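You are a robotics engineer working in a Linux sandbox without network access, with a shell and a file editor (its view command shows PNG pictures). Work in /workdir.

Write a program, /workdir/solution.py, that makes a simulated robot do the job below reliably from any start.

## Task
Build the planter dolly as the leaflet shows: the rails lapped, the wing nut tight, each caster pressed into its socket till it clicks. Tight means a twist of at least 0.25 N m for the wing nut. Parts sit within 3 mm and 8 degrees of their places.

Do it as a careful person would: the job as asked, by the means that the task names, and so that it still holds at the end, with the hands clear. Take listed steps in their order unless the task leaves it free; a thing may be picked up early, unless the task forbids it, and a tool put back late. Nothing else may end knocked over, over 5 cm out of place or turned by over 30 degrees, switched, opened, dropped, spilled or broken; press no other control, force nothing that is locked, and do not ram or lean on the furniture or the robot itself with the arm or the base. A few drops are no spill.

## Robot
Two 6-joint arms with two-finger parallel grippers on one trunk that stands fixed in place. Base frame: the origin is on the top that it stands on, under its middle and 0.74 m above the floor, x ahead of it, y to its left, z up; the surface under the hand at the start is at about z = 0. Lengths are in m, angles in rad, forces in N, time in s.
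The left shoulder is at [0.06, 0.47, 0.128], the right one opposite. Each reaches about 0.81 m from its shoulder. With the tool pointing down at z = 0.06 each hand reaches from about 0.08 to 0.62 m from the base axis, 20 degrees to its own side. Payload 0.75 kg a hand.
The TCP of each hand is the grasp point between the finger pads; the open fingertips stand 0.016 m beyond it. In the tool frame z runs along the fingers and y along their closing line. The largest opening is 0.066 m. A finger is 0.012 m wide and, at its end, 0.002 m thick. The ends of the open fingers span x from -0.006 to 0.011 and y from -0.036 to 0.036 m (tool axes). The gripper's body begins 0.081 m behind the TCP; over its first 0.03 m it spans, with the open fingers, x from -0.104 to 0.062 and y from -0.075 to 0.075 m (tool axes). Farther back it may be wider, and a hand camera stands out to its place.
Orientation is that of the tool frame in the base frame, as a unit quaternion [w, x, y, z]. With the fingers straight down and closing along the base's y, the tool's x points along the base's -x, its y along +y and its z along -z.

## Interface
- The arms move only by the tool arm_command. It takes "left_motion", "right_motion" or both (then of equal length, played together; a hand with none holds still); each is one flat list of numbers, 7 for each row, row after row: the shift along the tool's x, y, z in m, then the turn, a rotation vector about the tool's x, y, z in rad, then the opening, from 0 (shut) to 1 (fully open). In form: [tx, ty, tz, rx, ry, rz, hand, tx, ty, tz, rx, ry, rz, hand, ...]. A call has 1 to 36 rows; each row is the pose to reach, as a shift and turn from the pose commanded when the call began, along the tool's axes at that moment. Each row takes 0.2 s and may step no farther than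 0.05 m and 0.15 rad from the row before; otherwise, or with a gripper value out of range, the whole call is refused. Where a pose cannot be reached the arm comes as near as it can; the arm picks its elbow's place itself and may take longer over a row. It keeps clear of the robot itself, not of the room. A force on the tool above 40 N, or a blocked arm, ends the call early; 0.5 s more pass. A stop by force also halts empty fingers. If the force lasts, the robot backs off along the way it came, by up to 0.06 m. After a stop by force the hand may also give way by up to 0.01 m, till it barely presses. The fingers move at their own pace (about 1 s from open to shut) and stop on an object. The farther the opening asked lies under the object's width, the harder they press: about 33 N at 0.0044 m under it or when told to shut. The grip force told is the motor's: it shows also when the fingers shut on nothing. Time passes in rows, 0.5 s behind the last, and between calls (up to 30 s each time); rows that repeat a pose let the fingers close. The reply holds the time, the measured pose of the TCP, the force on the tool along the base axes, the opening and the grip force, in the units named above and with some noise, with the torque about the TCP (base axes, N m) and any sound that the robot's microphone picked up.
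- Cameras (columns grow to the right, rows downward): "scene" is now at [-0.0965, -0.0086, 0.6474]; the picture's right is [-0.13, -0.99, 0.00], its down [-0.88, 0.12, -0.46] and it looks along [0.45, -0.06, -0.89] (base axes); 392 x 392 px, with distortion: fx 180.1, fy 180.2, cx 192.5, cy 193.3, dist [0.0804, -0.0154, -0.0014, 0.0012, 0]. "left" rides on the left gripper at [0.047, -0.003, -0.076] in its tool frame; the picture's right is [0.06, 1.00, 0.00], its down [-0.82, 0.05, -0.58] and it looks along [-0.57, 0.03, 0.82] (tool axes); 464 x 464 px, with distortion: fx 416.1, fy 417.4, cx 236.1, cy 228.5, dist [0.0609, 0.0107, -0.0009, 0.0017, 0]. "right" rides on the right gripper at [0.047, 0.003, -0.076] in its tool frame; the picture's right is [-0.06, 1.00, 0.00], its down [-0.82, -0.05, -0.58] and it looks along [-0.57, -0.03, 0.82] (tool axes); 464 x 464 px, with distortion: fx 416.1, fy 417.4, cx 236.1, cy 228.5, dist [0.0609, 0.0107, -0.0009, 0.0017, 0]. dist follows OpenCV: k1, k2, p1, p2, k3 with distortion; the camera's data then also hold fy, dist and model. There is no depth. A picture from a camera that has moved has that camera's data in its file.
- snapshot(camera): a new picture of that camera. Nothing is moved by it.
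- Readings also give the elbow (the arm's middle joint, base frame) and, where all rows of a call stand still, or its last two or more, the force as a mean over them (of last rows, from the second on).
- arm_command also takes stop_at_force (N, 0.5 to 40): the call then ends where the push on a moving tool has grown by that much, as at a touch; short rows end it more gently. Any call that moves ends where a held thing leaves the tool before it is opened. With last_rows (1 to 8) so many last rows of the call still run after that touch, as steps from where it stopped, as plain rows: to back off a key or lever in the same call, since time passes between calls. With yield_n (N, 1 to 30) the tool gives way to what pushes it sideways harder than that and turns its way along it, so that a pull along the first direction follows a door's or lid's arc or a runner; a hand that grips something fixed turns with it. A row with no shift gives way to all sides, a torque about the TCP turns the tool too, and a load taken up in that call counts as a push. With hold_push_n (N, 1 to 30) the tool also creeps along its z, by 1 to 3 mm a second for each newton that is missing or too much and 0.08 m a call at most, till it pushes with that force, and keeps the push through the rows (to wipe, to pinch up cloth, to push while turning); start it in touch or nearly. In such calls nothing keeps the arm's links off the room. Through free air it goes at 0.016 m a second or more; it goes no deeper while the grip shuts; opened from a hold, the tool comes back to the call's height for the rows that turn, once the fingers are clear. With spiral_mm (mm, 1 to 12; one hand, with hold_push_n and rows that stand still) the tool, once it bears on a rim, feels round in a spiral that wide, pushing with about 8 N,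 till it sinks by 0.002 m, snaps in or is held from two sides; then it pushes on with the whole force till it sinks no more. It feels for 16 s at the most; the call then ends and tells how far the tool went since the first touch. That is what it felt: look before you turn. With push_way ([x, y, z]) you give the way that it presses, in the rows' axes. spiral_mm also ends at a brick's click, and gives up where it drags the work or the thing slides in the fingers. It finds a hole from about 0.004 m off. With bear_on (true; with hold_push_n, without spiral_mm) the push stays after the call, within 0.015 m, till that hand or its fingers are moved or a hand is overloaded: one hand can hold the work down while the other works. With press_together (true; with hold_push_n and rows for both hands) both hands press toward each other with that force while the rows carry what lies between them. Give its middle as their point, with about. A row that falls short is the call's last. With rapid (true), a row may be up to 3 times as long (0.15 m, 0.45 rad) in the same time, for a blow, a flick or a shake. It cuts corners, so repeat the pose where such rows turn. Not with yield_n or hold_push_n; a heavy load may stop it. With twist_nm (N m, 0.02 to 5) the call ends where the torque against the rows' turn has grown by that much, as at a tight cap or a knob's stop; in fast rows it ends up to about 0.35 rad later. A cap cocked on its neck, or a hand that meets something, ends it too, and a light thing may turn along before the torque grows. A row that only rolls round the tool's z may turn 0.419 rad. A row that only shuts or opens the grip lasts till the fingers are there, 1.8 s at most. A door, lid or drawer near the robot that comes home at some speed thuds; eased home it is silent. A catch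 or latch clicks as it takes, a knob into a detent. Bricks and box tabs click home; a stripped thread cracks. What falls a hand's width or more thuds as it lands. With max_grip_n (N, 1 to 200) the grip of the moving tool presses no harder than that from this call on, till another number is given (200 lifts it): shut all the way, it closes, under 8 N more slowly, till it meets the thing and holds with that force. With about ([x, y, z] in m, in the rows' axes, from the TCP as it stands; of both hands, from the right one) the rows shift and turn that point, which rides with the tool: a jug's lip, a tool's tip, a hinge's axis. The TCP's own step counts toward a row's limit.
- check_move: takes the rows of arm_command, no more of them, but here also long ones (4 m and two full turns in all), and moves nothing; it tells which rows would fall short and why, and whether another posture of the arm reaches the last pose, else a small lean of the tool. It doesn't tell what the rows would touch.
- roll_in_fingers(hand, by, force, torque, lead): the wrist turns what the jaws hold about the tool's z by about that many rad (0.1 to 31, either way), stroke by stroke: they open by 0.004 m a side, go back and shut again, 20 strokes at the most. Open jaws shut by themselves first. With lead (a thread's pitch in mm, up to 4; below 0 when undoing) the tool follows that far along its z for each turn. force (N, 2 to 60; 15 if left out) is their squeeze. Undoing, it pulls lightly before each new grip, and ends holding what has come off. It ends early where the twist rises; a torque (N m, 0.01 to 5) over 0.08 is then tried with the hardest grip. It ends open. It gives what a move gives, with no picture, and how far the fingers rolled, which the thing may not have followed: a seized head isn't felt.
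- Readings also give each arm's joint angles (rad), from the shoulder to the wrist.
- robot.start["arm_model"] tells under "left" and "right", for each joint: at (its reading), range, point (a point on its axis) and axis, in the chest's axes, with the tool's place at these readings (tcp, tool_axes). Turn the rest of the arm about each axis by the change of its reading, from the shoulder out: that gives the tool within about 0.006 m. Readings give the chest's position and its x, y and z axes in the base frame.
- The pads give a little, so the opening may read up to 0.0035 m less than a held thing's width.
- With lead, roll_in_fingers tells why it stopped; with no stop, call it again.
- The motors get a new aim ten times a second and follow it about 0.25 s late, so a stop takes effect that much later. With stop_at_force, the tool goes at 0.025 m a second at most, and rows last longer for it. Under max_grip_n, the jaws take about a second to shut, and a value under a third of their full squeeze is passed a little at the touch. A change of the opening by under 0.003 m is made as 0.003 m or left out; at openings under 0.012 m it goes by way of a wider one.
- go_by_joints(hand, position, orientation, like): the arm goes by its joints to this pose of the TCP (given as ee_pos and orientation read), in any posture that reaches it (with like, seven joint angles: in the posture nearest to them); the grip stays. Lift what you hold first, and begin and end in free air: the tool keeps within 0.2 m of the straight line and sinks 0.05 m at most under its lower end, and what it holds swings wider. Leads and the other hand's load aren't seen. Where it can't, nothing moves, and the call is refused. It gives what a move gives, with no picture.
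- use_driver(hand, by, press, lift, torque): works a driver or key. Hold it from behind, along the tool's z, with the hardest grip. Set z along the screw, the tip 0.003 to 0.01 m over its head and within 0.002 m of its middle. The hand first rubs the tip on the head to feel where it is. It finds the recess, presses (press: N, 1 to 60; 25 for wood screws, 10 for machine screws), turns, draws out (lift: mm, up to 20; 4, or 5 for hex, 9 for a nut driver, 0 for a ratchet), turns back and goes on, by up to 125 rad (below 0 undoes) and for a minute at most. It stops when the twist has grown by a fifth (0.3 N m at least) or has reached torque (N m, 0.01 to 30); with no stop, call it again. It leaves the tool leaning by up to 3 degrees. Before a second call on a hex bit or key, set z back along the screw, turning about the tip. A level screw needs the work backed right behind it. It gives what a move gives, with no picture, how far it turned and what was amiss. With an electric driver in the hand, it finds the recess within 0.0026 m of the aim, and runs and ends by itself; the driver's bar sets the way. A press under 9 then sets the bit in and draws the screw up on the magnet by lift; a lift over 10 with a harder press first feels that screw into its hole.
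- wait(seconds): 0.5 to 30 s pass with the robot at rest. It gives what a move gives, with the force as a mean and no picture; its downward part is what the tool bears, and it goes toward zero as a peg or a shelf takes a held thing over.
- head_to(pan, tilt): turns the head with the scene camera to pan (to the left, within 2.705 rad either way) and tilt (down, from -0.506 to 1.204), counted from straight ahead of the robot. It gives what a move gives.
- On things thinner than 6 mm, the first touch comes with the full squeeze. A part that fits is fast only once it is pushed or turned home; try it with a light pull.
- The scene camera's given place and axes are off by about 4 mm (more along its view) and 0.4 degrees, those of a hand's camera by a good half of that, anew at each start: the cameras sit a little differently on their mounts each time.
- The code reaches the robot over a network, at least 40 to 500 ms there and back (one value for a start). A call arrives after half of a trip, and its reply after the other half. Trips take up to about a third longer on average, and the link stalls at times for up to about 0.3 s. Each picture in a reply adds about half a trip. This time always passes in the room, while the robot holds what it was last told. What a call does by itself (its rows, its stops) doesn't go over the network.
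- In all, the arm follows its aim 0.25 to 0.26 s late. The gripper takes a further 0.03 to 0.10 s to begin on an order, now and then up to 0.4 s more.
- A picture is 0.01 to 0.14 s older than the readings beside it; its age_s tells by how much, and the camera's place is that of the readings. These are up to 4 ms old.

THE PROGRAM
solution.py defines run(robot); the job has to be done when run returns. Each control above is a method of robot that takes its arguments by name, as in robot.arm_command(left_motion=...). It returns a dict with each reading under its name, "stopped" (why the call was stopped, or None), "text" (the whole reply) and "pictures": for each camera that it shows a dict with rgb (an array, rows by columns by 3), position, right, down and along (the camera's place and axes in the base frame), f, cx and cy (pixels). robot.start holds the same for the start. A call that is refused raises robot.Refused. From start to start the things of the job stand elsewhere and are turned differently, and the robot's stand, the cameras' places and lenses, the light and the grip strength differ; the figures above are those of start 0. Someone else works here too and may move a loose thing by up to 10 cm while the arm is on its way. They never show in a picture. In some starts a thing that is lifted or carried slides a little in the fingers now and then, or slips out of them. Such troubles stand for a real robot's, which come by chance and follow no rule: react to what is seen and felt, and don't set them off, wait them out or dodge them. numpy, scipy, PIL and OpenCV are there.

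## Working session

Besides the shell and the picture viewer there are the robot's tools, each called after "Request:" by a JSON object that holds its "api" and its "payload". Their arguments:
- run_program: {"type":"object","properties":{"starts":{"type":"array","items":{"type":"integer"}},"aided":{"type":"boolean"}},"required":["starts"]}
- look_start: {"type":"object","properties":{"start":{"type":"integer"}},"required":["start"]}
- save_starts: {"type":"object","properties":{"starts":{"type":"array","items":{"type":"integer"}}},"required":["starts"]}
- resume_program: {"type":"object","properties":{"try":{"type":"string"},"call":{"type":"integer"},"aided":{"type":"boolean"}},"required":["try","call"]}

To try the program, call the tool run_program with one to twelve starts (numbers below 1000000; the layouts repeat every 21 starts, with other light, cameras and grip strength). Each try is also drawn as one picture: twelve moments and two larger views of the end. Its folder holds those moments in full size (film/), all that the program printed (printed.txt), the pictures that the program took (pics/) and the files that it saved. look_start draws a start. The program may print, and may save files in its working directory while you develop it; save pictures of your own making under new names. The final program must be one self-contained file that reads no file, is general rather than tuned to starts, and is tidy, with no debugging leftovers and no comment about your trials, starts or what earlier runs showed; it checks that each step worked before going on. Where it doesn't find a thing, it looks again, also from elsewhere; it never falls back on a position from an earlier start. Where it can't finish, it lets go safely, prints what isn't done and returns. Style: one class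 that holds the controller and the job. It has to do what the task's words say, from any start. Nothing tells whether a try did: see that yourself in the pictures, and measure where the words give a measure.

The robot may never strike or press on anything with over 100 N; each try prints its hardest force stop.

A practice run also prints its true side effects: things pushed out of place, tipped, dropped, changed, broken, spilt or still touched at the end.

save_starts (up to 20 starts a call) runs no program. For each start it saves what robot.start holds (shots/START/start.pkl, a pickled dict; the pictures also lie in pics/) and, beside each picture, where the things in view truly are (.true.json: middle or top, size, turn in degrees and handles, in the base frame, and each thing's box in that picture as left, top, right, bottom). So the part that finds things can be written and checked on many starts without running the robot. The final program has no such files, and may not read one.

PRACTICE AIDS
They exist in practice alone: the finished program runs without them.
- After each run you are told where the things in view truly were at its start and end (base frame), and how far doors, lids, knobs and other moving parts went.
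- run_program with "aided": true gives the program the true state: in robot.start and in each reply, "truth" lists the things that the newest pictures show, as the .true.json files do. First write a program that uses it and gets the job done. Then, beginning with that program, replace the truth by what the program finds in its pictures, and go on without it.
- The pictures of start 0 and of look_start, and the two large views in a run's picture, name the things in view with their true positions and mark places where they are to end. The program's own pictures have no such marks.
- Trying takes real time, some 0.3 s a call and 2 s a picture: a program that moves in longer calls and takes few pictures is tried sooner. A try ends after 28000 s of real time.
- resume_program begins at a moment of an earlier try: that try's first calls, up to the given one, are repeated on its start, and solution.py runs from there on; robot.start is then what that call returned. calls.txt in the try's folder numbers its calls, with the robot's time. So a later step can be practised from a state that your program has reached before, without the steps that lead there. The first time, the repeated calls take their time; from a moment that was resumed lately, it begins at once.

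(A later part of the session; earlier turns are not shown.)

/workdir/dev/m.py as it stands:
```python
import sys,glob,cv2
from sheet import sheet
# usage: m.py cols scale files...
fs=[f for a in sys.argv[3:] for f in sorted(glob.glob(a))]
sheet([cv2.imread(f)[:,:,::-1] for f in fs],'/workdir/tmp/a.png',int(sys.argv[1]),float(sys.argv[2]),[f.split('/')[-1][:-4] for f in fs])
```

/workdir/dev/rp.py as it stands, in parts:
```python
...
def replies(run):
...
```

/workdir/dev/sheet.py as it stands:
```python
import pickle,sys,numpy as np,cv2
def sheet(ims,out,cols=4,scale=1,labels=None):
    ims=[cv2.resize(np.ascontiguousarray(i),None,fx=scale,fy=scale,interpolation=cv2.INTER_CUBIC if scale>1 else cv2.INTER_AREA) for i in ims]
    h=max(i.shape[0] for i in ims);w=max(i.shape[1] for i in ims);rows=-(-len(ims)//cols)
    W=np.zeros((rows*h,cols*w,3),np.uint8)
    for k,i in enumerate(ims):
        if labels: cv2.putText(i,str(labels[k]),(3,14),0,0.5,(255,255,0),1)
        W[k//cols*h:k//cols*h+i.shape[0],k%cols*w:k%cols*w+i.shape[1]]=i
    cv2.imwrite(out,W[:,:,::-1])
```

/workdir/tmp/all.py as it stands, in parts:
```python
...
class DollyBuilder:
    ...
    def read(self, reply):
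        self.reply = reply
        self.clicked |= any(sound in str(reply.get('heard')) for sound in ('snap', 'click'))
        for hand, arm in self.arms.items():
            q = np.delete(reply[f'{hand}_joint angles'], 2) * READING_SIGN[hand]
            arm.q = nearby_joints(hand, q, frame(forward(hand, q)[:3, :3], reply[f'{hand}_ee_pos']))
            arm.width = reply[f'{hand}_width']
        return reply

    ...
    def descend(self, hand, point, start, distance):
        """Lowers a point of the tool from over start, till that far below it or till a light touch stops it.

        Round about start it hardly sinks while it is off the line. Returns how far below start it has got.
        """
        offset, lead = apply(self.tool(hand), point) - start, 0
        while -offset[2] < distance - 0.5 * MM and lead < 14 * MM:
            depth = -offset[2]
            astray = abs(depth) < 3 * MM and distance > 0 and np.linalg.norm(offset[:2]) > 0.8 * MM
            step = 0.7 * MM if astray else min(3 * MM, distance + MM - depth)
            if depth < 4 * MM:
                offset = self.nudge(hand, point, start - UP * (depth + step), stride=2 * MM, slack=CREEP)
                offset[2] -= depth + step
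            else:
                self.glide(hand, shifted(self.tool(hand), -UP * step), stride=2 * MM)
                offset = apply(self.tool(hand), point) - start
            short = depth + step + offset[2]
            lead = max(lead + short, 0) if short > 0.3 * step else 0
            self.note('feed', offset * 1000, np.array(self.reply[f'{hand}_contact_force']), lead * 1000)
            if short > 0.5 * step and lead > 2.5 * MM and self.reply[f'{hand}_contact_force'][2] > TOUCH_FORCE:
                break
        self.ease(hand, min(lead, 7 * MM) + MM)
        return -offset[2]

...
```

```bash
cd /workdir; awk '/^#(409|41[0-9]|42[0-6]) /' runs/037_start4/detail.txt; cat > dev/rs.py <<'E'
from rp import *
run,lo,hi=sys.argv[1],int(sys.argv[2]),int(sys.argv[3]);R=replies(run)
for n in sorted(R):
    if lo<=n<=hi:
        r=R[n];h=sys.argv[4]
        print(n,r['time_s'],np.array(r[h+'_ee_pos'])*1000,'F',r[h+'_contact_force'],'M',r[h+'_moment'],'w',r[h+'_width'],np.array(r[h+'_joint angles']).round(3).tolist(),[k[:60] for k in r if k.startswith('stopped in') or k.startswith('heard')],r.get('heard',''))
E
python3 dev/rs.py 037_start4 409 426 right; grep '^#42[0-3]' runs/037_start4/replies.txt
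```

```text
#409 CK  t=774
#411 sighted socket score 0.59/0.54 seen 147 0.995 [[0.4 2.  1.5] mm [0.4 0.  1.8] deg]
#413 settle [-0.53 -1.18 -1.41]
#414 settle [-0.53 -0.94 -1.43]
#415 settle [-0.22  0.07 -0.17]
#416 feed [-0.22  0.07 12.49] [-3.2 -7.2 -0.8] 0
#417 feed [-0.17  0.92  9.44] [-3.4 -6.8  0.3] 0
#418 feed [-0.03  0.38  5.7 ] [-2.6 -4.3  0.7] 0
#419 feed [0.44 1.15 3.81] [-2.3 -3.5  1.7] 1.108
#420 feed [-0.2   0.45  0.99] [-1.2 -2.7  3.5] 0
#421 feed [-0.03  0.45  0.78] [-4.6 -4.7  5.4] 1.782
#422 feed [ 0.87 -0.3   1.05] [0.9 0.5 4.6] 3.830
#423 feed [0.8  0.11 0.96] [-1.7 -7.6  8.4] 5.787
#425 press 7 [-0.85 -2.08  0.95] [-0.6  1.7  4.3] False False
#426 CK  t=793
409 773.6 [ 171.6 -197.2   94.8] F [0.1, 0.0, -6.3] M [0.19, -0.02, 0.01] w 0.0367 [1.161, -0.072, 0.0, 2.117, 0.033, 1.147, -0.003] [] 
410 774.9 [ 171.1 -195.6  105. ] F [3.1, 7.9, 1.6] M [-0.22, 0.05, 0.03] w 0.0398 [1.15, -0.126, 0.0, 2.14, 0.059, 1.112, -0.007] [] 
412 776.8 [ 174.5 -197.4   77.2] F [-0.9, 1.8, 4.6] M [-0.22, 0.09, 0.02] w 0.0137 [1.138, -0.079, 0.0, 2.192, 0.063, 1.014, -0.012] [] 
413 778.0 [ 172.1 -197.1   71.8] F [-1.1, -2.9, 2.1] M [-0.19, 0.09, 0.0] w 0.0137 [1.148, -0.061, 0.0, 2.196, 0.058, 1.009, -0.01] [] 
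414 779.1 [ 172.1 -196.9   71.8] F [0.5, 0.2, -4.7] M [0.0, 0.04, 0.01] w 0.0137 [1.148, -0.061, 0.0, 2.194, 0.058, 1.009, -0.009] [] 
415 780.1 [ 172.4 -196.    73.1] F [0.4, 1.1, -5.0] M [-0.07, 0.03, 0.0] w 0.0137 [1.148, -0.065, 0.0, 2.194, 0.058, 1.007, -0.009] [] 
416 781.4 [ 172.5 -195.8   68.7] F [-3.2, -7.2, -0.8] M [-0.03, 0.05, -0.01] w 0.0137 [1.148, -0.049, 0.0, 2.192, 0.059, 1.004, -0.007] [] 
417 782.5 [ 172.6 -194.8   65.6] F [-3.4, -6.8, 0.3] M [-0.1, -0.05, 0.03] w 0.0137 [1.148, -0.035, 0.0, 2.189, 0.059, 1.002, -0.007] [] 
418 783.6 [ 172.8 -195.2   61.8] F [-2.6, -4.3, 0.7] M [-0.12, 0.0, 0.07] w 0.0137 [1.148, -0.023, 0.0, 2.187, 0.058, 1.0, -0.002] [] 
419 784.8 [ 173.3 -194.4   59.9] F [-2.3, -3.5, 1.7] M [-0.19, 0.04, 0.06] w 0.0137 [1.148, -0.016, 0.0, 2.187, 0.058, 0.995, -0.002] [] 
420 786.1 [ 172.7 -194.9   57. ] F [-1.2, -2.7, 3.5] M [0.02, 0.06, -0.01] w 0.0137 [1.148, -0.005, 0.0, 2.187, 0.058, 0.995, -0.002] [] 
421 787.2 [ 172.9 -194.9   56.8] F [-4.6, -4.7, 5.4] M [0.1, -0.12, 0.03] w 0.0137 [1.147, -0.005, 0.0, 2.187, 0.059, 0.995, -0.002] [] 
422 788.4 [ 173.7 -195.6   57. ] F [0.9, 0.5, 4.6] M [-0.18, 0.2, 0.07] w 0.0137 [1.148, -0.003, 0.0, 2.185, 0.054, 0.998, -0.002] ['stopped in row 1 (right hand)'] 
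423 789.8 [ 173.6 -195.2   56.9] F [-1.7, -7.6, 8.4] M [0.16, -0.04, -0.01] w 0.0137 [1.148, -0.003, 0.0, 2.185, 0.052, 0.998, 0.0] [] 
424 790.7 [ 172.3 -197.4   57.3] F [-2.4, -6.8, -1.6] M [0.18, -0.12, -0.03] w 0.0137 [1.15, -0.003, 0.0, 2.183, 0.052, 1.014, 0.0] [] 
425 792.1 [ 172.  -197.1   56.8] F [-0.6, 1.7, 4.3] M [0.08, -0.14, 0.0] w 0.0137 [1.15, 0.0, 0.0, 2.18, 0.056, 1.016, -0.002] [] 
426 793.4 [ 172.2 -194.9  104. ] F [-0.1, -1.4, -5.8] M [0.19, -0.13, 0.02] w 0.0137 [1.145, -0.08, 0.0, 2.094, 0.059, 1.178, -0.002] [] 
#420 arm_command [3] {}
#421 arm_command [2] {}
#422 arm_command [1] {}
#423 arm_command [3] {}
```

```bash
cd /workdir; cat > dev/sb.py <<'E'
"""context of each setback: the lines before every later survey"""
import sys,re
for run in sys.argv[2:]:
    L=[l.rstrip() for l in open(f'/workdir/runs/{run}/detail.txt') if not re.search(r' (settle|feed|stroke|CK) ',l)]
    S=[l.strip() for l in open(f'/workdir/runs/{run}/printed.txt') if l.startswith('Setback')]
    idx=[k for k,l in enumerate(L) if ' survey ' in l][1:]
    print('=====',run)
    for s,k in zip(S,idx+[len(L)]):
        print('--',s)
        for l in L[max(0,k-int(sys.argv[1])):k]: print('  ',l[:150])
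E
python3 dev/sb.py 6 037_start1 037_start2 037_start3 037_start6 037_start7
```

```text
===== 037_start1
-- Setback: the socket is not where it was
   #215 sighted wing nut score 0.57/0.50 seen 200 0.968 [[-0.4 -0.7 -0.2] mm [ 0.  -0.  11.6] deg]
   #216 shut right [[ 0.4 -0.5  0.3] mm [-0.1  0.2 11.9] deg] 16.400
   #221 sighted lapped rails score 0.68/0.67 seen 365 0.998 [[ 0.1  0.4 -0.4] mm [ 0. -0.  0.] deg]
   #221 sighted wing nut score 0.57/0.49 seen 199 0.987 [[ 0.5 -0.6 -0. ] mm [0.  0.  1.6] deg]
   #224 shut right [[-0.4  0.7  0.2] mm [ 0.1 -0.   1. ] deg] 16.800
   #240 sighted socket score 0.01/0.00 seen 160 0.000 [[ 6.2 -0.2 -0. ] mm [-0.  0. -0.] deg]
===== 037_start2
-- Setback: the cross rail is not in its seat
   #66 sighted cross rail score 0.83/0.75 seen 257 1.000 [[-1.2  0.3 -0.5] mm [-0. -0.  0.] deg]
   #73 shut left [[ 0.2 -1.2  0.3] mm [-0.3  0.1  0.2] deg] 44.800
   #75 held cross rail score 0.79/0.67 seen 118 [[-1.4 -0.3  0.7] mm [ 0.  -0.1  0.1] deg]
   #75 sighted bolt rail score 0.64/0.57 seen 135 0.895 [[-0.1  0.2  0.2] mm [ 0.  -0.  -0.1] deg]
   #95 insert cross rail 0 0 26.044 0.183
   #99 sighted cross rail score 0.63/0.00 seen 124 0.985 [[5.7 0.6 0. ] mm [ 0.  -0.3  0.1] deg]
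-- Setback: the cross rail is not in its seat
   #75 held cross rail score 0.79/0.67 seen 118 [[-1.4 -0.3  0.7] mm [ 0.  -0.1  0.1] deg]
   #75 sighted bolt rail score 0.64/0.57 seen 135 0.895 [[-0.1  0.2  0.2] mm [ 0.  -0.  -0.1] deg]
   #95 insert cross rail 0 0 26.044 0.183
   #99 sighted cross rail score 0.63/0.00 seen 124 0.985 [[5.7 0.6 0. ] mm [ 0.  -0.3  0.1] deg]
   #147 survey [('cro', [290, 69, 13]), ('bol', [290, 69, 20]), ('lea', [697, 73, 133]), ('cas', [215, -118, 18]), ('cas', [320, -158, 18]), ('soc', [281
   #150 sighted cross rail score 0.67/0.15 seen 120 0.985 [[ 0.5 -0.5 -0.4] mm [-0.3  0.5  0. ] deg]
-- Setback: the caster is not where it was
   #598 held socket score 0.54/0.45 seen 170 [[ 0.  -0.  -0.1] mm [ 0.2  0.1 -0. ] deg]
   #598 sighted bolt rail score 0.73/0.64 seen 141 0.998 [[-0.2  0.4  0. ] mm [-0. -0.  0.] deg]
   #623 insert socket 0 0 16.901 0.044
   #628 sighted socket score 0.55/0.53 seen 146 0.995 [[-0.3 -1.   0.3] mm [-0.2 -0.1 -1.6] deg]
   #640 press 7 [-1.42 -2.1   1.03] [ 0.6  0.9 15.2] False False
   #644 sighted caster score 0.01/0.00 seen 413 0.006 [[1.  5.6 0. ] mm [0.  0.  0.4] deg]
===== 037_start3
-- Setback: the bolt rail is not where it was
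   #121 sighted bolt rail score 0.53/0.40 seen 33 0.985 [[-0.8  6.2  0. ] mm [ 0.  -0.   2.4] deg]
   #135 insert cross rail 0 0 12.329 0.012
   #137 held cross rail score 0.72/0.03 seen 49 [[ 0.  0. -0.] mm [ 0.  -0.1 -0. ] deg]
   #137 sighted bolt rail score 0.83/0.00 seen 9 0.988 [[ 0.2  5.6 -0. ] mm [-0.  -0.  -0.1] deg]
   #139 held cross rail score 0.83/0.03 seen 49 [[-0.1 -0.   0.1] mm [ 0.   0.3 -0. ] deg]
   #142 down left [[-0.3  0.3  0.9] mm [-0.3  0.  -0.3] deg]
-- Setback: the wing nut does not go in
   #370 insert wing nut 0 -1 2.517 0.042
   #372 held wing nut score 0.53/0.46 seen 146 [[ 0.1 -0.1 -0.5] mm [ 0.2 -1.5 -1.7] deg]
   #372 sighted bolt rail score 0.72/0.64 seen 75 0.924 [[-1.5  2.4  0.5] mm [-0.   0.  -0.3] deg]
   #385 insert wing nut 0 0 2.555 0.486
   #387 held wing nut score 0.47/0.45 seen 144 [[-0.2  0.   0.2] mm [ 0.1 -1.7 -1.3] deg]
   #391 down left [[ 0.  -0.2  3.8] mm [-0.  -0.1 -0. ] deg]
-- Setback: the wing nut does not go in
   #540 insert wing nut 0 -1 2.494 0.401
   #542 held wing nut score 0.40/0.24 seen 119 [[ 1.6  0.4 -1.4] mm [ 4.3 -3.7 -7.2] deg]
   #542 sighted bolt rail score 0.66/0.59 seen 83 0.919 [[0.7 3.9 0.3] mm [ 0.  -0.   0.2] deg]
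   #549 insert wing nut 0 0 -4.504 0.278
   #551 held wing nut score 0.54/0.44 seen 117 [[-0.3 -0.1  0.7] mm [-5.2 -1.9 -5.1] deg]
   #555 down left [[0.2 1.1 4.5] mm [ 0.2  0.1 -0.6] deg]
-- Setback: the socket is not where it was
   #710 sighted wing nut score 0.51/0.42 seen 184 0.996 [[-0.5  0.6 -0.1] mm [-0.  -0.   0.5] deg]
   #712 shut left [[0.5 0.4 1.1] mm [-0.1  0.1  0.3] deg] 16.700
   #718 sighted lapped rails score 0.53/0.42 seen 325 0.989 [[ 0.9 -0.8  1. ] mm [-0.  -0.  -7.6] deg]
   #718 sighted wing nut score 0.34/0.22 seen 156 0.995 [[ 0.   0.9 -2.9] mm [-0.   0.  24.5] deg]
   #722 shut left [[0.3 0.1 2. ] mm [-0.3  0.3 16.6] deg] 16.400
   #733 sighted socket score 0.05/0.01 seen 112 0.000 [[-0.8  6.1 -0. ] mm [-0. -0.  0.] deg]
-- Setback: the socket is not in its seat
   #881 sighted socket score 0.59/0.54 seen 150 0.987 [[-0.4  0.9  0.5] mm [-0.   0.   0.1] deg]
   #886 shut left [[-0.7  0.2  2.6] mm [-0.6 -0.2  0.1] deg] 22.000
   #888 held socket score 0.56/0.52 seen 152 [[-0.3  0.3 -1.8] mm [ 0.   0.  -0.2] deg]
   #888 sighted bolt rail score 0.82/0.74 seen 97 0.998 [[1.4 1.1 0.9] mm [ 0.  -0.   0.7] deg]
   #905 insert socket 0 0 16.289 0.948
   #909 sighted socket score 0.19/0.16 seen 145 0.994 [[ 1.8 -5.5  1.1] mm [ 0.1 -0.1 -0.1] deg]
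-- Setback: the fingers missed the caster
   #1131 sighted caster score 0.41/0.37 seen 228 0.991 [[-1.1  0.3  2.1] mm [-0.   0.2 -1.1] deg]
   #1143 press 10 [-0.34 -0.19  2.07] [-3.4 -3.4 13.1] False False
   #1144 press 13 [-0.16 -0.42  1.97] [-2.5 -2.8 15.6] False False
   #1145 press 16 [-0.5  -0.05  0.98] [ 3.7  7.6 25.4] True False
   #1148 sighted caster score 0.42/0.37 seen 272 0.931 [[-1.7 -2.7  0.6] mm [ 0.  -0.  -0.2] deg]
   #1154 shut right [[-0.2  0.4  1.1] mm [-0.5  0.6 -0.3] deg] 14.900
===== 037_start6
-- Setback: the lapped rails is not where it was
   #262 sighted wing nut score 0.55/0.49 seen 211 0.993 [[-0.  -0.6  0.3] mm [ 0.  -0.   0.1] deg]
   #263 shut right [[-0.3  1.1  0.4] mm [-0.1 -0.   0.1] deg] 16.800
   #268 sighted lapped rails score 0.49/0.36 seen 223 0.994 [[-1.   0.5 -0.3] mm [-0.   0.  -1.3] deg]
   #268 sighted wing nut score 0.54/0.48 seen 209 0.996 [[ 0.2 -0.8 -0.2] mm [0.  0.  2.9] deg]
   #270 shut right [[ 1.2 -0.5 -0.5] mm [-0.1 -0.1  1.6] deg] 16.800
   #275 sighted lapped rails score 0.04/0.03 seen 239 0.874 [[-0.5  6.   0.1] mm [ 0. -0. -0.] deg]
-- Setback: the socket is not where it was
   #270 shut right [[ 1.2 -0.5 -0.5] mm [-0.1 -0.1  1.6] deg] 16.800
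   #275 sighted lapped rails score 0.04/0.03 seen 239 0.874 [[-0.5  6.   0.1] mm [ 0. -0. -0.] deg]
   #324 survey [('cro', [267, -140, 13]), ('bol', [267, -140, 20]), ('win', [267, -140, 39]), ('lea', [665, -283, 133]), ('soc', [281, 124, 13]), ('cas',
   #326 sighted wing nut score 0.27/0.21 seen 145 0.991 [[-0.5 -0.4  0.1] mm [-0.   0.   0.1] deg]
   #330 shut right [[-0.8 -0.1 -0. ] mm [-0.1  0.  -0.1] deg] 16.400
   #342 sighted socket score 0.00/0.00 seen 153 0.000 [[0. 0. 0.] mm [0. 0. 0.] deg]
-- Setback: no good hold on the socket was found
   #436 held socket score 0.60/0.57 seen 169 [[ 1.7  0.1 -1.1] mm [-1.  -0.2  1.2] deg]
   #439 down left [[-0.2  1.3  0.2] mm [ 0.1 -0.2 -0.3] deg]
   #443 sighted socket score 0.57/0.42 seen 125 0.995 [[-1.3 -1.6 -0.2] mm [-0.   0.  -0.1] deg]
   #448 shut left [[-2.5 -0.2 -0.9] mm [-0.2  0.1 -0.1] deg] 22.800
   #450 held socket score 0.58/0.53 seen 174 [[ 1.4  0.  -1.2] mm [-0.2 -0.2  0.6] deg]
   #453 down left [[-0.2  1.3 -0.2] mm [ 0.3 -0.   0.3] deg]
-- Setback: the socket is not where it was
   #448 shut left [[-2.5 -0.2 -0.9] mm [-0.2  0.1 -0.1] deg] 22.800
   #450 held socket score 0.58/0.53 seen 174 [[ 1.4  0.  -1.2] mm [-0.2 -0.2  0.6] deg]
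   #453 down left [[-0.2  1.3 -0.2] mm [ 0.3 -0.   0.3] deg]
   #503 survey [('cro', [267, -139, 13]), ('bol', [266, -140, 20]), ('win', [265, -138, 39]), ('lea', [665, -283, 133]), ('cas', [323, -457, 19]), ('soc'
   #506 sighted socket score 0.04/0.00 seen 154 0.000 [[-6.5  2.2  0. ] mm [-0. -0. -0.] deg]
   #510 END t=1046 cpu=106
===== 037_start7
-- Setback: the cross rail does not go in
   #207 insert cross rail 0 -1 0.396 0.005
   #209 held cross rail score 0.73/0.03 seen 41 [[ 0.  0. -0.] mm [ 0.  0. -0.] deg]
   #209 sighted bolt rail score 0.62/0.40 seen 14 0.974 [[ 0.2  0.3 -0. ] mm [0. 0. 0.] deg]
   #219 insert cross rail 0 0 0.624 -0.003
   #221 held cross rail score 0.83/0.04 seen 41 [[ 0. -0. -0.] mm [-0.   0.1 -0. ] deg]
   #224 down left [[ 0.4 -0.5  0.3] mm [-0.1 -0.2  0.2] deg]
-- Setback: the bolt rail is not where it was
   #353 sighted bolt rail score 0.78/0.21 seen 11 0.849 [[-0.3 -0.2  0. ] mm [-0.  -0.  -0.1] deg]
   #366 insert cross rail -1 0 1.026 0.003
   #368 held cross rail score 0.73/0.03 seen 38 [[-0.1  0.7 -0.2] mm [-3.7 -0.  -2.8] deg]
   #368 sighted bolt rail score 0.82/0.00 seen 11 0.991 [[ 1.6 -5.6 -0. ] mm [ 0. -0.  0.] deg]
   #370 held cross rail score 0.84/0.04 seen 38 [[-0. -0.  0.] mm [ 0.   0.1 -0. ] deg]
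   #374 down left [[ 0.6 -1.4  2.9] mm [-0.4 -0.3  0.4] deg]
-- Setback: the fingers missed the caster
   #1010 sighted caster score 0.47/0.42 seen 246 0.997 [[ 0.1 -0.3  0.9] mm [-0.2 -0.2  1.1] deg]
   #1020 press 10 [0.34 0.28 1.27] [-0.6  0.9 17.6] False False
   #1021 press 13 [0.44 0.09 1.37] [ 0.7  2.1 21.3] False False
   #1022 press 16 [0.21 0.13 0.39] [ 3.6  7.6 27.3] True False
   #1025 sighted caster score 0.49/0.45 seen 318 0.975 [[-0.4 -0.6  0. ] mm [-0.  -0.  -0.5] deg]
   #1032 shut right [[ 0.9 -0.7 -0.6] mm [-1.3  1.4 -2.5] deg] 21.100
-- Setback: the caster is not where it was
   #1021 press 13 [0.44 0.09 1.37] [ 0.7  2.1 21.3] False False
   #1022 press 16 [0.21 0.13 0.39] [ 3.6  7.6 27.3] True False
   #1025 sighted caster score 0.49/0.45 seen 318 0.975 [[-0.4 -0.6  0. ] mm [-0.  -0.  -0.5] deg]
   #1032 shut right [[ 0.9 -0.7 -0.6] mm [-1.3  1.4 -2.5] deg] 21.100
   #1081 survey [('bol', [209, -71, 21]), ('cro', [209, -71, 14]), ('soc', [189, 53, 23]), ('soc', [87, -93, 23]), ('soc', [229, -194, 23]), ('soc', [332
   #1083 sighted caster score 0.05/0.00 seen 143 0.128 [[ 2.8 -4.3  0. ] mm [ 0.  -0.   0.1] deg]
-- Setback: the caster is not in its seat
   #1140 shut right [[-0.6 -0.5  1.6] mm [0.9 0.4 0.2] deg] 44.600
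   #1142 held caster score 0.53/0.51 seen 372 [[-1.1 -0.2  1. ] mm [-1.  -0.3 -0.2] deg]
   #1142 sighted socket score 0.55/0.52 seen 107 0.991 [[-0.3 -1.1  0.2] mm [ 0. -0.  0.] deg]
   #1161 insert caster 0 0 23.614 0.186
   #1165 sighted caster score 0.23/0.20 seen 184 0.985 [[1.4 3.5 1.3] mm [ 0.  -0.   1.3] deg]
   #1167 END t=1956 cpu=127
```

```bash
cd /workdir; grep -E 'cross|bolt' runs/037_start7/detail.txt | grep -v survey | cut -c1-140 | head -70; python3 dev/m.py 4 0.42 runs/037_start7/v209_held.jpg runs/037_start7/v209_sighted.jpg runs/037_start3/v121_held.jpg runs/037_start3/v121_sighted.jpg runs/037_start3/v137_sighted.jpg runs/037_start2/v075_sighted.jpg runs/037_start2/v099_sighted.jpg runs/037_start4/v106_sighted.jpg
```

```text
#77 sighted bolt rail score 0.75/0.57 seen 332 0.976 [[-0.3 -0.2 -0.2] mm [ 0.  0. -0.] deg]
#83 held bolt rail score 0.62/0.42 seen 262 [[-0.4 -0.2  0.7] mm [ 0.1 -0.1 -0.1] deg]
#91 sighted cross rail score 0.80/0.63 seen 273 0.999 [[1.1 0.4 0.1] mm [-0.1 -0.  -0.1] deg]
#98 held cross rail score 0.75/0.71 seen 120 [[ 0.3 -0.2  0.4] mm [-0.2 -0.6  0.8] deg]
#98 sighted bolt rail score 0.66/0.42 seen 29 0.964 [[ 0.8 -0.1 -0.1] mm [-0. -0. -0.] deg]
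#110 insert cross rail 0 0 9.464 -0.066
#112 held cross rail score 0.72/0.69 seen 98 [[ 1.1 -0.  -0. ] mm [-0.1 -9.7 -0.7] deg]
#112 sighted bolt rail score 0.64/0.46 seen 29 0.990 [[0.1 0.1 0.1] mm [-0.   0.   0.1] deg]
#131 insert cross rail 0 0 10.843 0.104
#133 held cross rail score 0.67/0.64 seen 87 [[ 1.3  0.1 -0.1] mm [  0.3 -10.2  -0. ] deg]
#133 sighted bolt rail score 0.66/0.40 seen 30 0.990 [[-0.4 -0.1  0.1] mm [ 0.   0.  -0.1] deg]
#145 insert cross rail 0 0 10.748 0.124
#147 held cross rail score 0.64/0.41 seen 78 [[1.2 0.  0.2] mm [ -0.4 -10.1  -0. ] deg]
#147 sighted bolt rail score 0.64/0.48 seen 44 0.870 [[-0.3 -0.1  0.2] mm [ 0.  0. -0.] deg]
#161 insert cross rail 1 0 7.353 0.180
#163 held cross rail score 0.65/0.22 seen 47 [[-6.4 -0.  -5.4] mm [-0.3 -6.9 -0.1] deg]
#163 sighted bolt rail score 0.64/0.50 seen 29 0.835 [[-0.  -0.2  0. ] mm [ 0.  0. -0.] deg]
#177 insert cross rail -1 0 0.591 0.002
#179 held cross rail score 0.74/0.03 seen 41 [[-3.2 -0.  -2.4] mm [-0. -0.  0.] deg]
#179 sighted bolt rail score 0.58/0.44 seen 24 0.977 [[ 0.5  0.7 -0. ] mm [ 0.  -0.   0.3] deg]
#192 insert cross rail 0 1 0.330 -0.004
#194 held cross rail score 0.69/0.03 seen 41 [[ 0.  0. -0.] mm [ 0. -0. -0.] deg]
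#194 sighted bolt rail score 0.60/0.46 seen 24 0.971 [[-0.7 -0.4  0. ] mm [-0.  -0.  -0.4] deg]
#207 insert cross rail 0 -1 0.396 0.005
#209 held cross rail score 0.73/0.03 seen 41 [[ 0.  0. -0.] mm [ 0.  0. -0.] deg]
#209 sighted bolt rail score 0.62/0.40 seen 14 0.974 [[ 0.2  0.3 -0. ] mm [0. 0. 0.] deg]
#219 insert cross rail 0 0 0.624 -0.003
#221 held cross rail score 0.83/0.04 seen 41 [[ 0. -0. -0.] mm [-0.   0.1 -0. ] deg]
#276 sighted cross rail score 0.84/0.71 seen 249 1.000 [[ 0.3  1.7 -0.2] mm [-0.1 -0.  -0.1] deg]
#283 held cross rail score 0.76/0.72 seen 115 [[ 0.1 -0.3  0.9] mm [-0.1 -0.2  0.2] deg]
#283 sighted bolt rail score 0.67/0.42 seen 26 0.989 [[1.6 0.5 0.1] mm [-0.  0. -0.] deg]
#300 insert cross rail 0 0 10.767 0.060
#302 held cross rail score 0.71/0.68 seen 93 [[0.9 0.1 0. ] mm [ 0.4 -9.2 -0.1] deg]
#302 sighted bolt rail score 0.65/0.46 seen 31 0.965 [[ 0.1 -0.2  0.1] mm [-0.  -0.   0.1] deg]
#319 insert cross rail 0 0 11.350 0.078
#321 held cross rail score 0.70/0.64 seen 84 [[ 1.  0. -0.] mm [  0.1 -10.3   0.3] deg]
#321 sighted bolt rail score 0.64/0.41 seen 30 0.988 [[-0.8 -0.4 -0. ] mm [-0.  -0.  -0.2] deg]
#337 insert cross rail 0 0 11.744 -0.015
#339 held cross rail score 0.64/0.53 seen 70 [[ 1.1 -0.1 -0. ] mm [ 0.3 -9.7  0.1] deg]
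#339 sighted bolt rail score 0.72/0.60 seen 39 0.858 [[-0.5  0.1  0.1] mm [ 0.  -0.  -0.1] deg]
#351 insert cross rail 1 0 7.889 0.113
#353 held cross rail score 0.74/0.03 seen 38 [[-5.4 -0.  -4.5] mm [-0.  -7.1  0. ] deg]
#353 sighted bolt rail score 0.78/0.21 seen 11 0.849 [[-0.3 -0.2  0. ] mm [-0.  -0.  -0.1] deg]
#366 insert cross rail -1 0 1.026 0.003
#368 held cross rail score 0.73/0.03 seen 38 [[-0.1  0.7 -0.2] mm [-3.7 -0.  -2.8] deg]
#368 sighted bolt rail score 0.82/0.00 seen 11 0.991 [[ 1.6 -5.6 -0. ] mm [ 0. -0.  0.] deg]
#370 held cross rail score 0.84/0.04 seen 38 [[-0. -0.  0.] mm [ 0.   0.1 -0. ] deg]
#427 sighted cross rail score 0.84/0.72 seen 272 0.998 [[ 0.7  1.4 -0.2] mm [-0.1 -0.  -0.1] deg]
#438 held cross rail score 0.75/0.71 seen 121 [[ 0.6 -0.2  0.4] mm [-0.2 -0.3  0.5] deg]
#438 sighted bolt rail score 0.69/0.48 seen 28 0.976 [[1.4 0.3 0.1] mm [-0. -0.  0.] deg]
#448 insert cross rail 0 0 2.114 0.056
#450 held cross rail score 0.74/0.71 seen 117 [[ 0.1 -0.  -0. ] mm [-0.2 -1.2 -0.1] deg]
#450 sighted bolt rail score 0.66/0.49 seen 31 0.976 [[ 0.2 -0.2  0.1] mm [-0.  0. -0.] deg]
#465 insert cross rail 0 0 10.731 0.093
#467 held cross rail score 0.72/0.68 seen 95 [[ 1.1  0.  -0.1] mm [ 0.1 -9.8 -0.2] deg]
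#467 sighted bolt rail score 0.66/0.48 seen 30 0.985 [[0.2 0.4 0.1] mm [-0. -0.  0.] deg]
#486 insert cross rail 0 0 11.734 0.065
#488 held cross rail score 0.69/0.62 seen 85 [[ 1.2 -0.  -0.1] mm [  0.2 -10.3   0. ] deg]
#488 sighted bolt rail score 0.62/0.41 seen 32 0.989 [[-0.3 -0.6  0. ] mm [-0. -0. -0.] deg]
#505 insert cross rail 1 0 12.060 0.045
#507 held cross rail score 0.66/0.54 seen 76 [[ 1.4 -0.   0.2] mm [ -0.2 -10.5   0.2] deg]
#507 sighted bolt rail score 0.66/0.60 seen 41 0.801 [[-0.6  0.2  0.1] mm [ 0.  -0.  -0.1] deg]
#519 insert cross rail -1 0 4.120 0.080
#521 held cross rail score 0.69/0.63 seen 69 [[0.2 0.  0. ] mm [-0.2 -2.  -0. ] deg]
#521 sighted bolt rail score 0.71/0.25 seen 17 0.804 [[-0.2 -0.4  0. ] mm [-0.   0.  -0.2] deg]
#543 insert cross rail 0 1 23.262 0.006
#548 sighted cross rail score 0.74/0.48 seen 42 0.979 [[ 1.1 -2.5 -2. ] mm [-0.1  0.   0.4] deg]
#568 sighted bolt rail score 0.64/0.40 seen 146 0.986 [[ 0.8 -3.1 -0.1] mm [ 0.  -0.   0.1] deg]
#686 sighted bolt rail score 0.75/0.72 seen 129 0.986 [[ 0.1  0.2 -0.2] mm [-0. -0. -0.] deg]
#696 sighted bolt rail score 0.77/0.70 seen 89 0.955 [[-0.1 -0.1  0.2] mm [-0.   0.  -0.1] deg]
```

View /workdir/tmp/a.png

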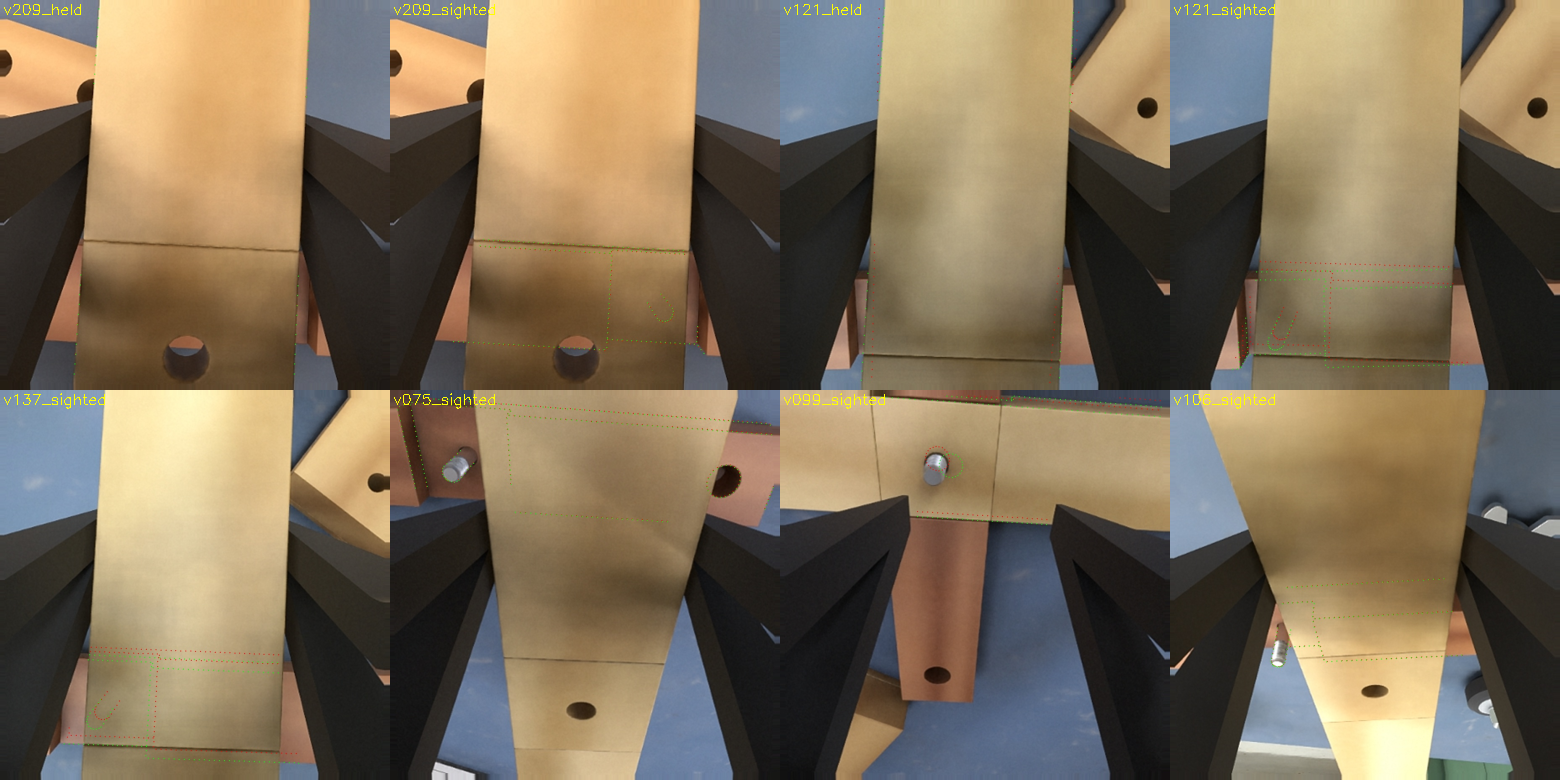

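```bash
cd /workdir; awk '/^#(9[6-9]|1[0-3][0-9]|14[0-5]) /' runs/037_start7/detail.txt | cut -c1-130; ls runs/037_start7/pics | head -5; ls runs/037_start7 | grep -v -E '^(v|ck)'; grep -h 'insert cross' runs/03[57]_start*/detail.txt | wc -l; for r in runs/03[57]_start*; do echo $r $(grep 'insert cross' $r/detail.txt | awk '{printf "%.1f ", $7}'); done
```

```text
#96 shut left [[-0.8  0.9  0.2] mm [-0.2  0.1 -0.1] deg] 44.600
#98 held cross rail score 0.75/0.71 seen 120 [[ 0.3 -0.2  0.4] mm [-0.2 -0.6  0.8] deg]
#98 sighted bolt rail score 0.66/0.42 seen 29 0.964 [[ 0.8 -0.1 -0.1] mm [-0. -0. -0.] deg]
#102 settle [ 0.32 -0.3   0.57]
#103 feed [ 0.03  0.59 -0.26] [-2.7  7.7  0.8] 0
#104 feed [ 0.    0.69 -0.35] [-2.   5.5  3.5] 2.902
#105 feed [-0.03 -0.77 -1.68] [-6.  17.2  2.6] 4.577
#106 feed [-0.01 -0.79 -3.36] [ 1.2 -4.   7. ] 5.892
#107 feed [-0.51 -0.46 -6.51] [ 2.2 -4.1  7.1] 0
#108 feed [-1.77 -0.59 -9.47] [-3.3  9.   7.2] 0
#109 feed [-1.8  -0.59 -9.46] [-4.   9.9  9.8] 3.009
#110 insert cross rail 0 0 9.464 -0.066
#112 held cross rail score 0.72/0.69 seen 98 [[ 1.1 -0.  -0. ] mm [-0.1 -9.7 -0.7] deg]
#112 sighted bolt rail score 0.64/0.46 seen 29 0.990 [[0.1 0.1 0.1] mm [-0.   0.   0.1] deg]
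#116 settle [0.86 0.04 0.52]
#117 settle [ 0.86 -0.18  1.32]
#118 settle [ 0.57 -1.22  2.52]
#119 settle [ 0.29  0.73 -0.56]
#120 feed [0.5  0.83 1.45] [-3.4  9.6 -1.5] 1.011
#121 feed [ 0.5   0.47 -0.34] [-4.7 13.3 -0.9] 0
#122 feed [ 0.91 -1.15 -0.35] [-5.3 16.9  0.1] 2.984
#123 feed [ 0.92 -0.67 -0.25] [  4.6 -14.1   0.2] 3.790
#124 feed [ 0.17 -0.24 -1.64] [  5.2 -13.3   4.5] 0
#125 feed [-0.11  0.31 -2.32] [ 0.9 -1.9  5.6] 2.316
#126 feed [-0.62  0.53 -5.41] [-5.3 13.2  3.3] 0
#127 feed [-1.12  0.36 -6.86] [ 0.  -6.8  6.6] 1.546
#128 feed [-1.72  0.85 -9.74] [ 0.6 -3.   6.9] 0
#129 feed [ -2.11   0.83 -10.85] [-1.9  4.8  9.8] 1.892
#130 feed [ -2.13   0.83 -10.84] [-0.8  0.4 15.3] 4.899
#131 insert cross rail 0 0 10.843 0.104
#133 held cross rail score 0.67/0.64 seen 87 [[ 1.3  0.1 -0.1] mm [  0.3 -10.2  -0. ] deg]
#133 sighted bolt rail score 0.66/0.40 seen 30 0.990 [[-0.4 -0.1  0.1] mm [ 0.   0.  -0.1] deg]
#137 settle [ 0.02 -0.04 -0.2 ]
#138 feed [ 0.11 -0.08  2.51] [-1.9  2.5  0.8] 1.708
#139 feed [ 0.35 -0.25 -0.58] [-4.1 13.1 -0.9] 0
#140 feed [ 0.39 -0.29 -0.59] [-0.6 -2.6  5.6] 2.990
#141 feed [ 0.03 -0.17 -2.5 ] [ 1.7 -5.9  5.9] 4.088
#142 feed [-0.1  -0.45 -4.56] [-2.7  4.5  5. ] 5.029
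#143 feed [ -0.59   0.66 -10.75] [-5.2 11.6  6.6] 0
#144 feed [ -0.49   0.66 -10.75] [-2.8  4.6  9.9] 3.001
#145 insert cross rail 0 0 10.748 0.124
000_left.json
000_left.png
000_right.json
000_right.png
000_scene.json
calls.txt
detail.txt
film
film.png
pics
printed.txt
replies.txt
solution.py
41
runs/035_start2 0.0
runs/035_start3 0.0
runs/035_start4 0.0
runs/035_start5 0.0 0.0
runs/035_start6 0.0
runs/035_start7 0.0 0.0 0.0 0.0 0.0
runs/037_start1 27.9
runs/037_start2 26.0
runs/037_start3 11.3 10.4 12.3 15.5 26.8
runs/037_start4 14.1 26.6
runs/037_start6 13.9 25.9
runs/037_start7 9.5 10.8 10.7 7.4 0.6 0.3 0.4 0.6 10.8 11.3 11.7 7.9 1.0 2.1 10.7 11.7 12.1 4.1 23.3
```

```bash
cd /workdir; python3 dev/m.py 3 0.55 runs/037_start7/v098_held.jpg runs/037_start7/v098_sighted.jpg runs/037_start7/v112_held.jpg runs/037_start7/v091_sighted.jpg runs/037_start7/v548_sighted.jpg runs/037_start3/v137_held.jpg
```

```text
(no output)
```

View /workdir/tmp/a.png

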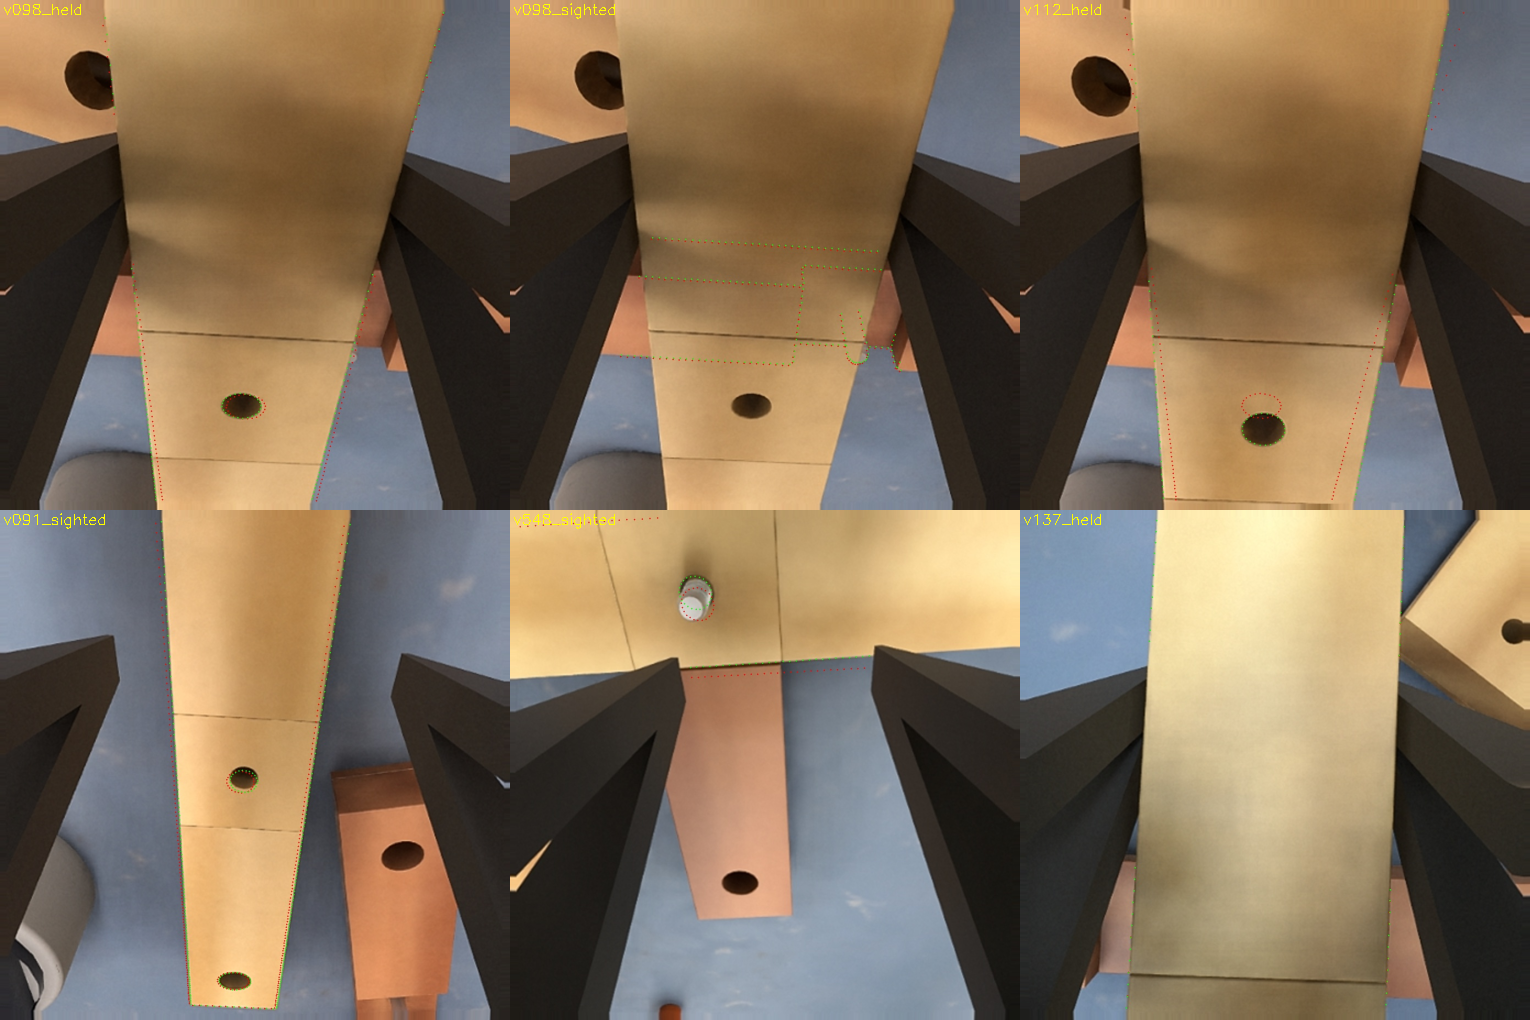

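```bash
cd /workdir; grep -E 'insert wing' runs/037_start*/detail.txt | cut -c6-80; awk '/^#(2[6-9][0-9]|30[0-9]) /' runs/037_start3/detail.txt | cut -c1-130 | head -60
```

```text
037_start1/detail.txt:#138 insert wing nut 0 0 3.989 -0.303
037_start2/detail.txt:#266 insert wing nut 0 0 -2.592 -0.054
037_start2/detail.txt:#277 insert wing nut 0 0 -3.112 -0.135
037_start2/detail.txt:#286 insert wing nut 0 0 -2.056 0.052
037_start2/detail.txt:#301 insert wing nut 1 0 4.685 0.360
037_start3/detail.txt:#282 insert wing nut 0 0 -2.557 0.064
037_start3/detail.txt:#297 insert wing nut 0 0 2.976 0.265
037_start3/detail.txt:#309 insert wing nut 0 0 2.843 0.261
037_start3/detail.txt:#323 insert wing nut 1 0 2.801 0.284
037_start3/detail.txt:#335 insert wing nut -1 0 -3.094 -0.098
037_start3/detail.txt:#353 insert wing nut 0 1 2.928 0.163
037_start3/detail.txt:#370 insert wing nut 0 -1 2.517 0.042
037_start3/detail.txt:#385 insert wing nut 0 0 2.555 0.486
037_start3/detail.txt:#459 insert wing nut 0 0 -2.306 0.493
037_start3/detail.txt:#473 insert wing nut 0 0 -3.655 0.270
037_start3/detail.txt:#485 insert wing nut 0 0 -3.524 0.404
037_start3/detail.txt:#505 insert wing nut 1 0 2.468 0.285
037_start3/detail.txt:#515 insert wing nut -1 0 -2.963 0.049
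037_start3/detail.txt:#527 insert wing nut 0 1 -3.503 -0.033
037_start3/detail.txt:#540 insert wing nut 0 -1 2.494 0.401
037_start3/detail.txt:#549 insert wing nut 0 0 -4.504 0.278
037_start3/detail.txt:#636 insert wing nut 0 0 3.098 0.069
037_start4/detail.txt:#200 insert wing nut 0 0 4.865 0.190
037_start6/detail.txt:#180 insert wing nut 0 0 4.066 0.350
037_start7/detail.txt:#577 insert wing nut 0 0 5.010 -0.112
#260 held wing nut score 0.66/0.57 seen 168 [[-1.9  0.2  0.3] mm [-3.4 -0.  -3. ] deg]
#263 settle [ 0.7  -1.88  4.14]
#264 settle [ 0.94 -2.02  4.15]
#264 down left [[-2.1 -0.8  4.1] mm [-0.5 -0.1 -0.2] deg]
#268 sighted wing nut score 0.45/0.37 seen 130 0.990 [[-0.1  2.   0.2] mm [-0.   0.   0.1] deg]
#270 settle [-0.55 -0.3  -0.22]
#272 settle [ 0.05 -0.13 -0.36]
#273 shut left [[-0.5  0.   0.6] mm [0.2 0.  0.2] deg] 16.700
#275 held wing nut score 0.45/0.37 seen 144 [[ 0.1  0.3 -3.6] mm [ 0.3 -1.   0. ] deg]
#275 sighted bolt rail score 0.60/0.56 seen 100 0.948 [[-3.2  2.6  0.1] mm [ 0.  -0.  -0.3] deg]
#279 settle [-0.15  0.27 -0.41]
#280 feed [0.06 0.33 3.38] [-3.1 10.   5.1] 2.787
#281 feed [1.   0.25 2.56] [-4.2 15.   8.7] 4.965
#282 insert wing nut 0 0 -2.557 0.064
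#284 held wing nut score 0.44/0.37 seen 143 [[ 0.   0.1 -0.1] mm [-0.   0.1 -0.2] deg]
#284 sighted bolt rail score 0.65/0.60 seen 96 0.956 [[0.8 1.3 0.3] mm [0.  0.  0.2] deg]
#288 settle [ 0.47  0.84 -1.2 ]
#289 settle [-0.28 -0.14 -1.31]
#290 settle [-0.38 -0.33 -1.01]
#291 settle [-0.06 -0.37 -0.62]
#292 feed [-0.07 -0.44  2.19] [-3.7  9.5  1. ] 1.809
#293 feed [ 0.31 -0.1   0.3 ] [-1.9  4.7  1.7] 2.919
#294 feed [ 0.25  0.29 -2.88] [-3.8  9.9  1.1] 0
#295 feed [ 0.37  0.1  -2.89] [-6.2 12.7  3.7] 2.991
#296 feed [ 0.66 -0.68 -2.98] [-4.4 10.1  7.5] 5.900
#297 insert wing nut 0 0 2.976 0.265
#299 held wing nut score 0.47/0.39 seen 145 [[ 0.  -0.  -0.2] mm [-0.1 -2.  -0.3] deg]
#299 sighted bolt rail score 0.69/0.65 seen 87 0.941 [[-1.   4.7  0.3] mm [-0.   0.   0.2] deg]
#303 settle [ 0.07  0.62 -0.4 ]
#304 feed [ 0.16 -0.33  0.23] [-4.2 11.1 -1. ] 0
#305 feed [ 0.1  -0.04 -2.84] [-4.3 10.7  1.5] 0
#306 feed [ 0.1  -0.14 -2.84] [-2.6  6.7  6.5] 3.001
#307 feed [ 0.1  -0.14 -2.84] [-4.8 12.5  6.6] 6.000
#308 feed [ 0.1  -0.14 -2.84] [-3.7  8.9 11.4] 9.000
#309 insert wing nut 0 0 2.843 0.261
```

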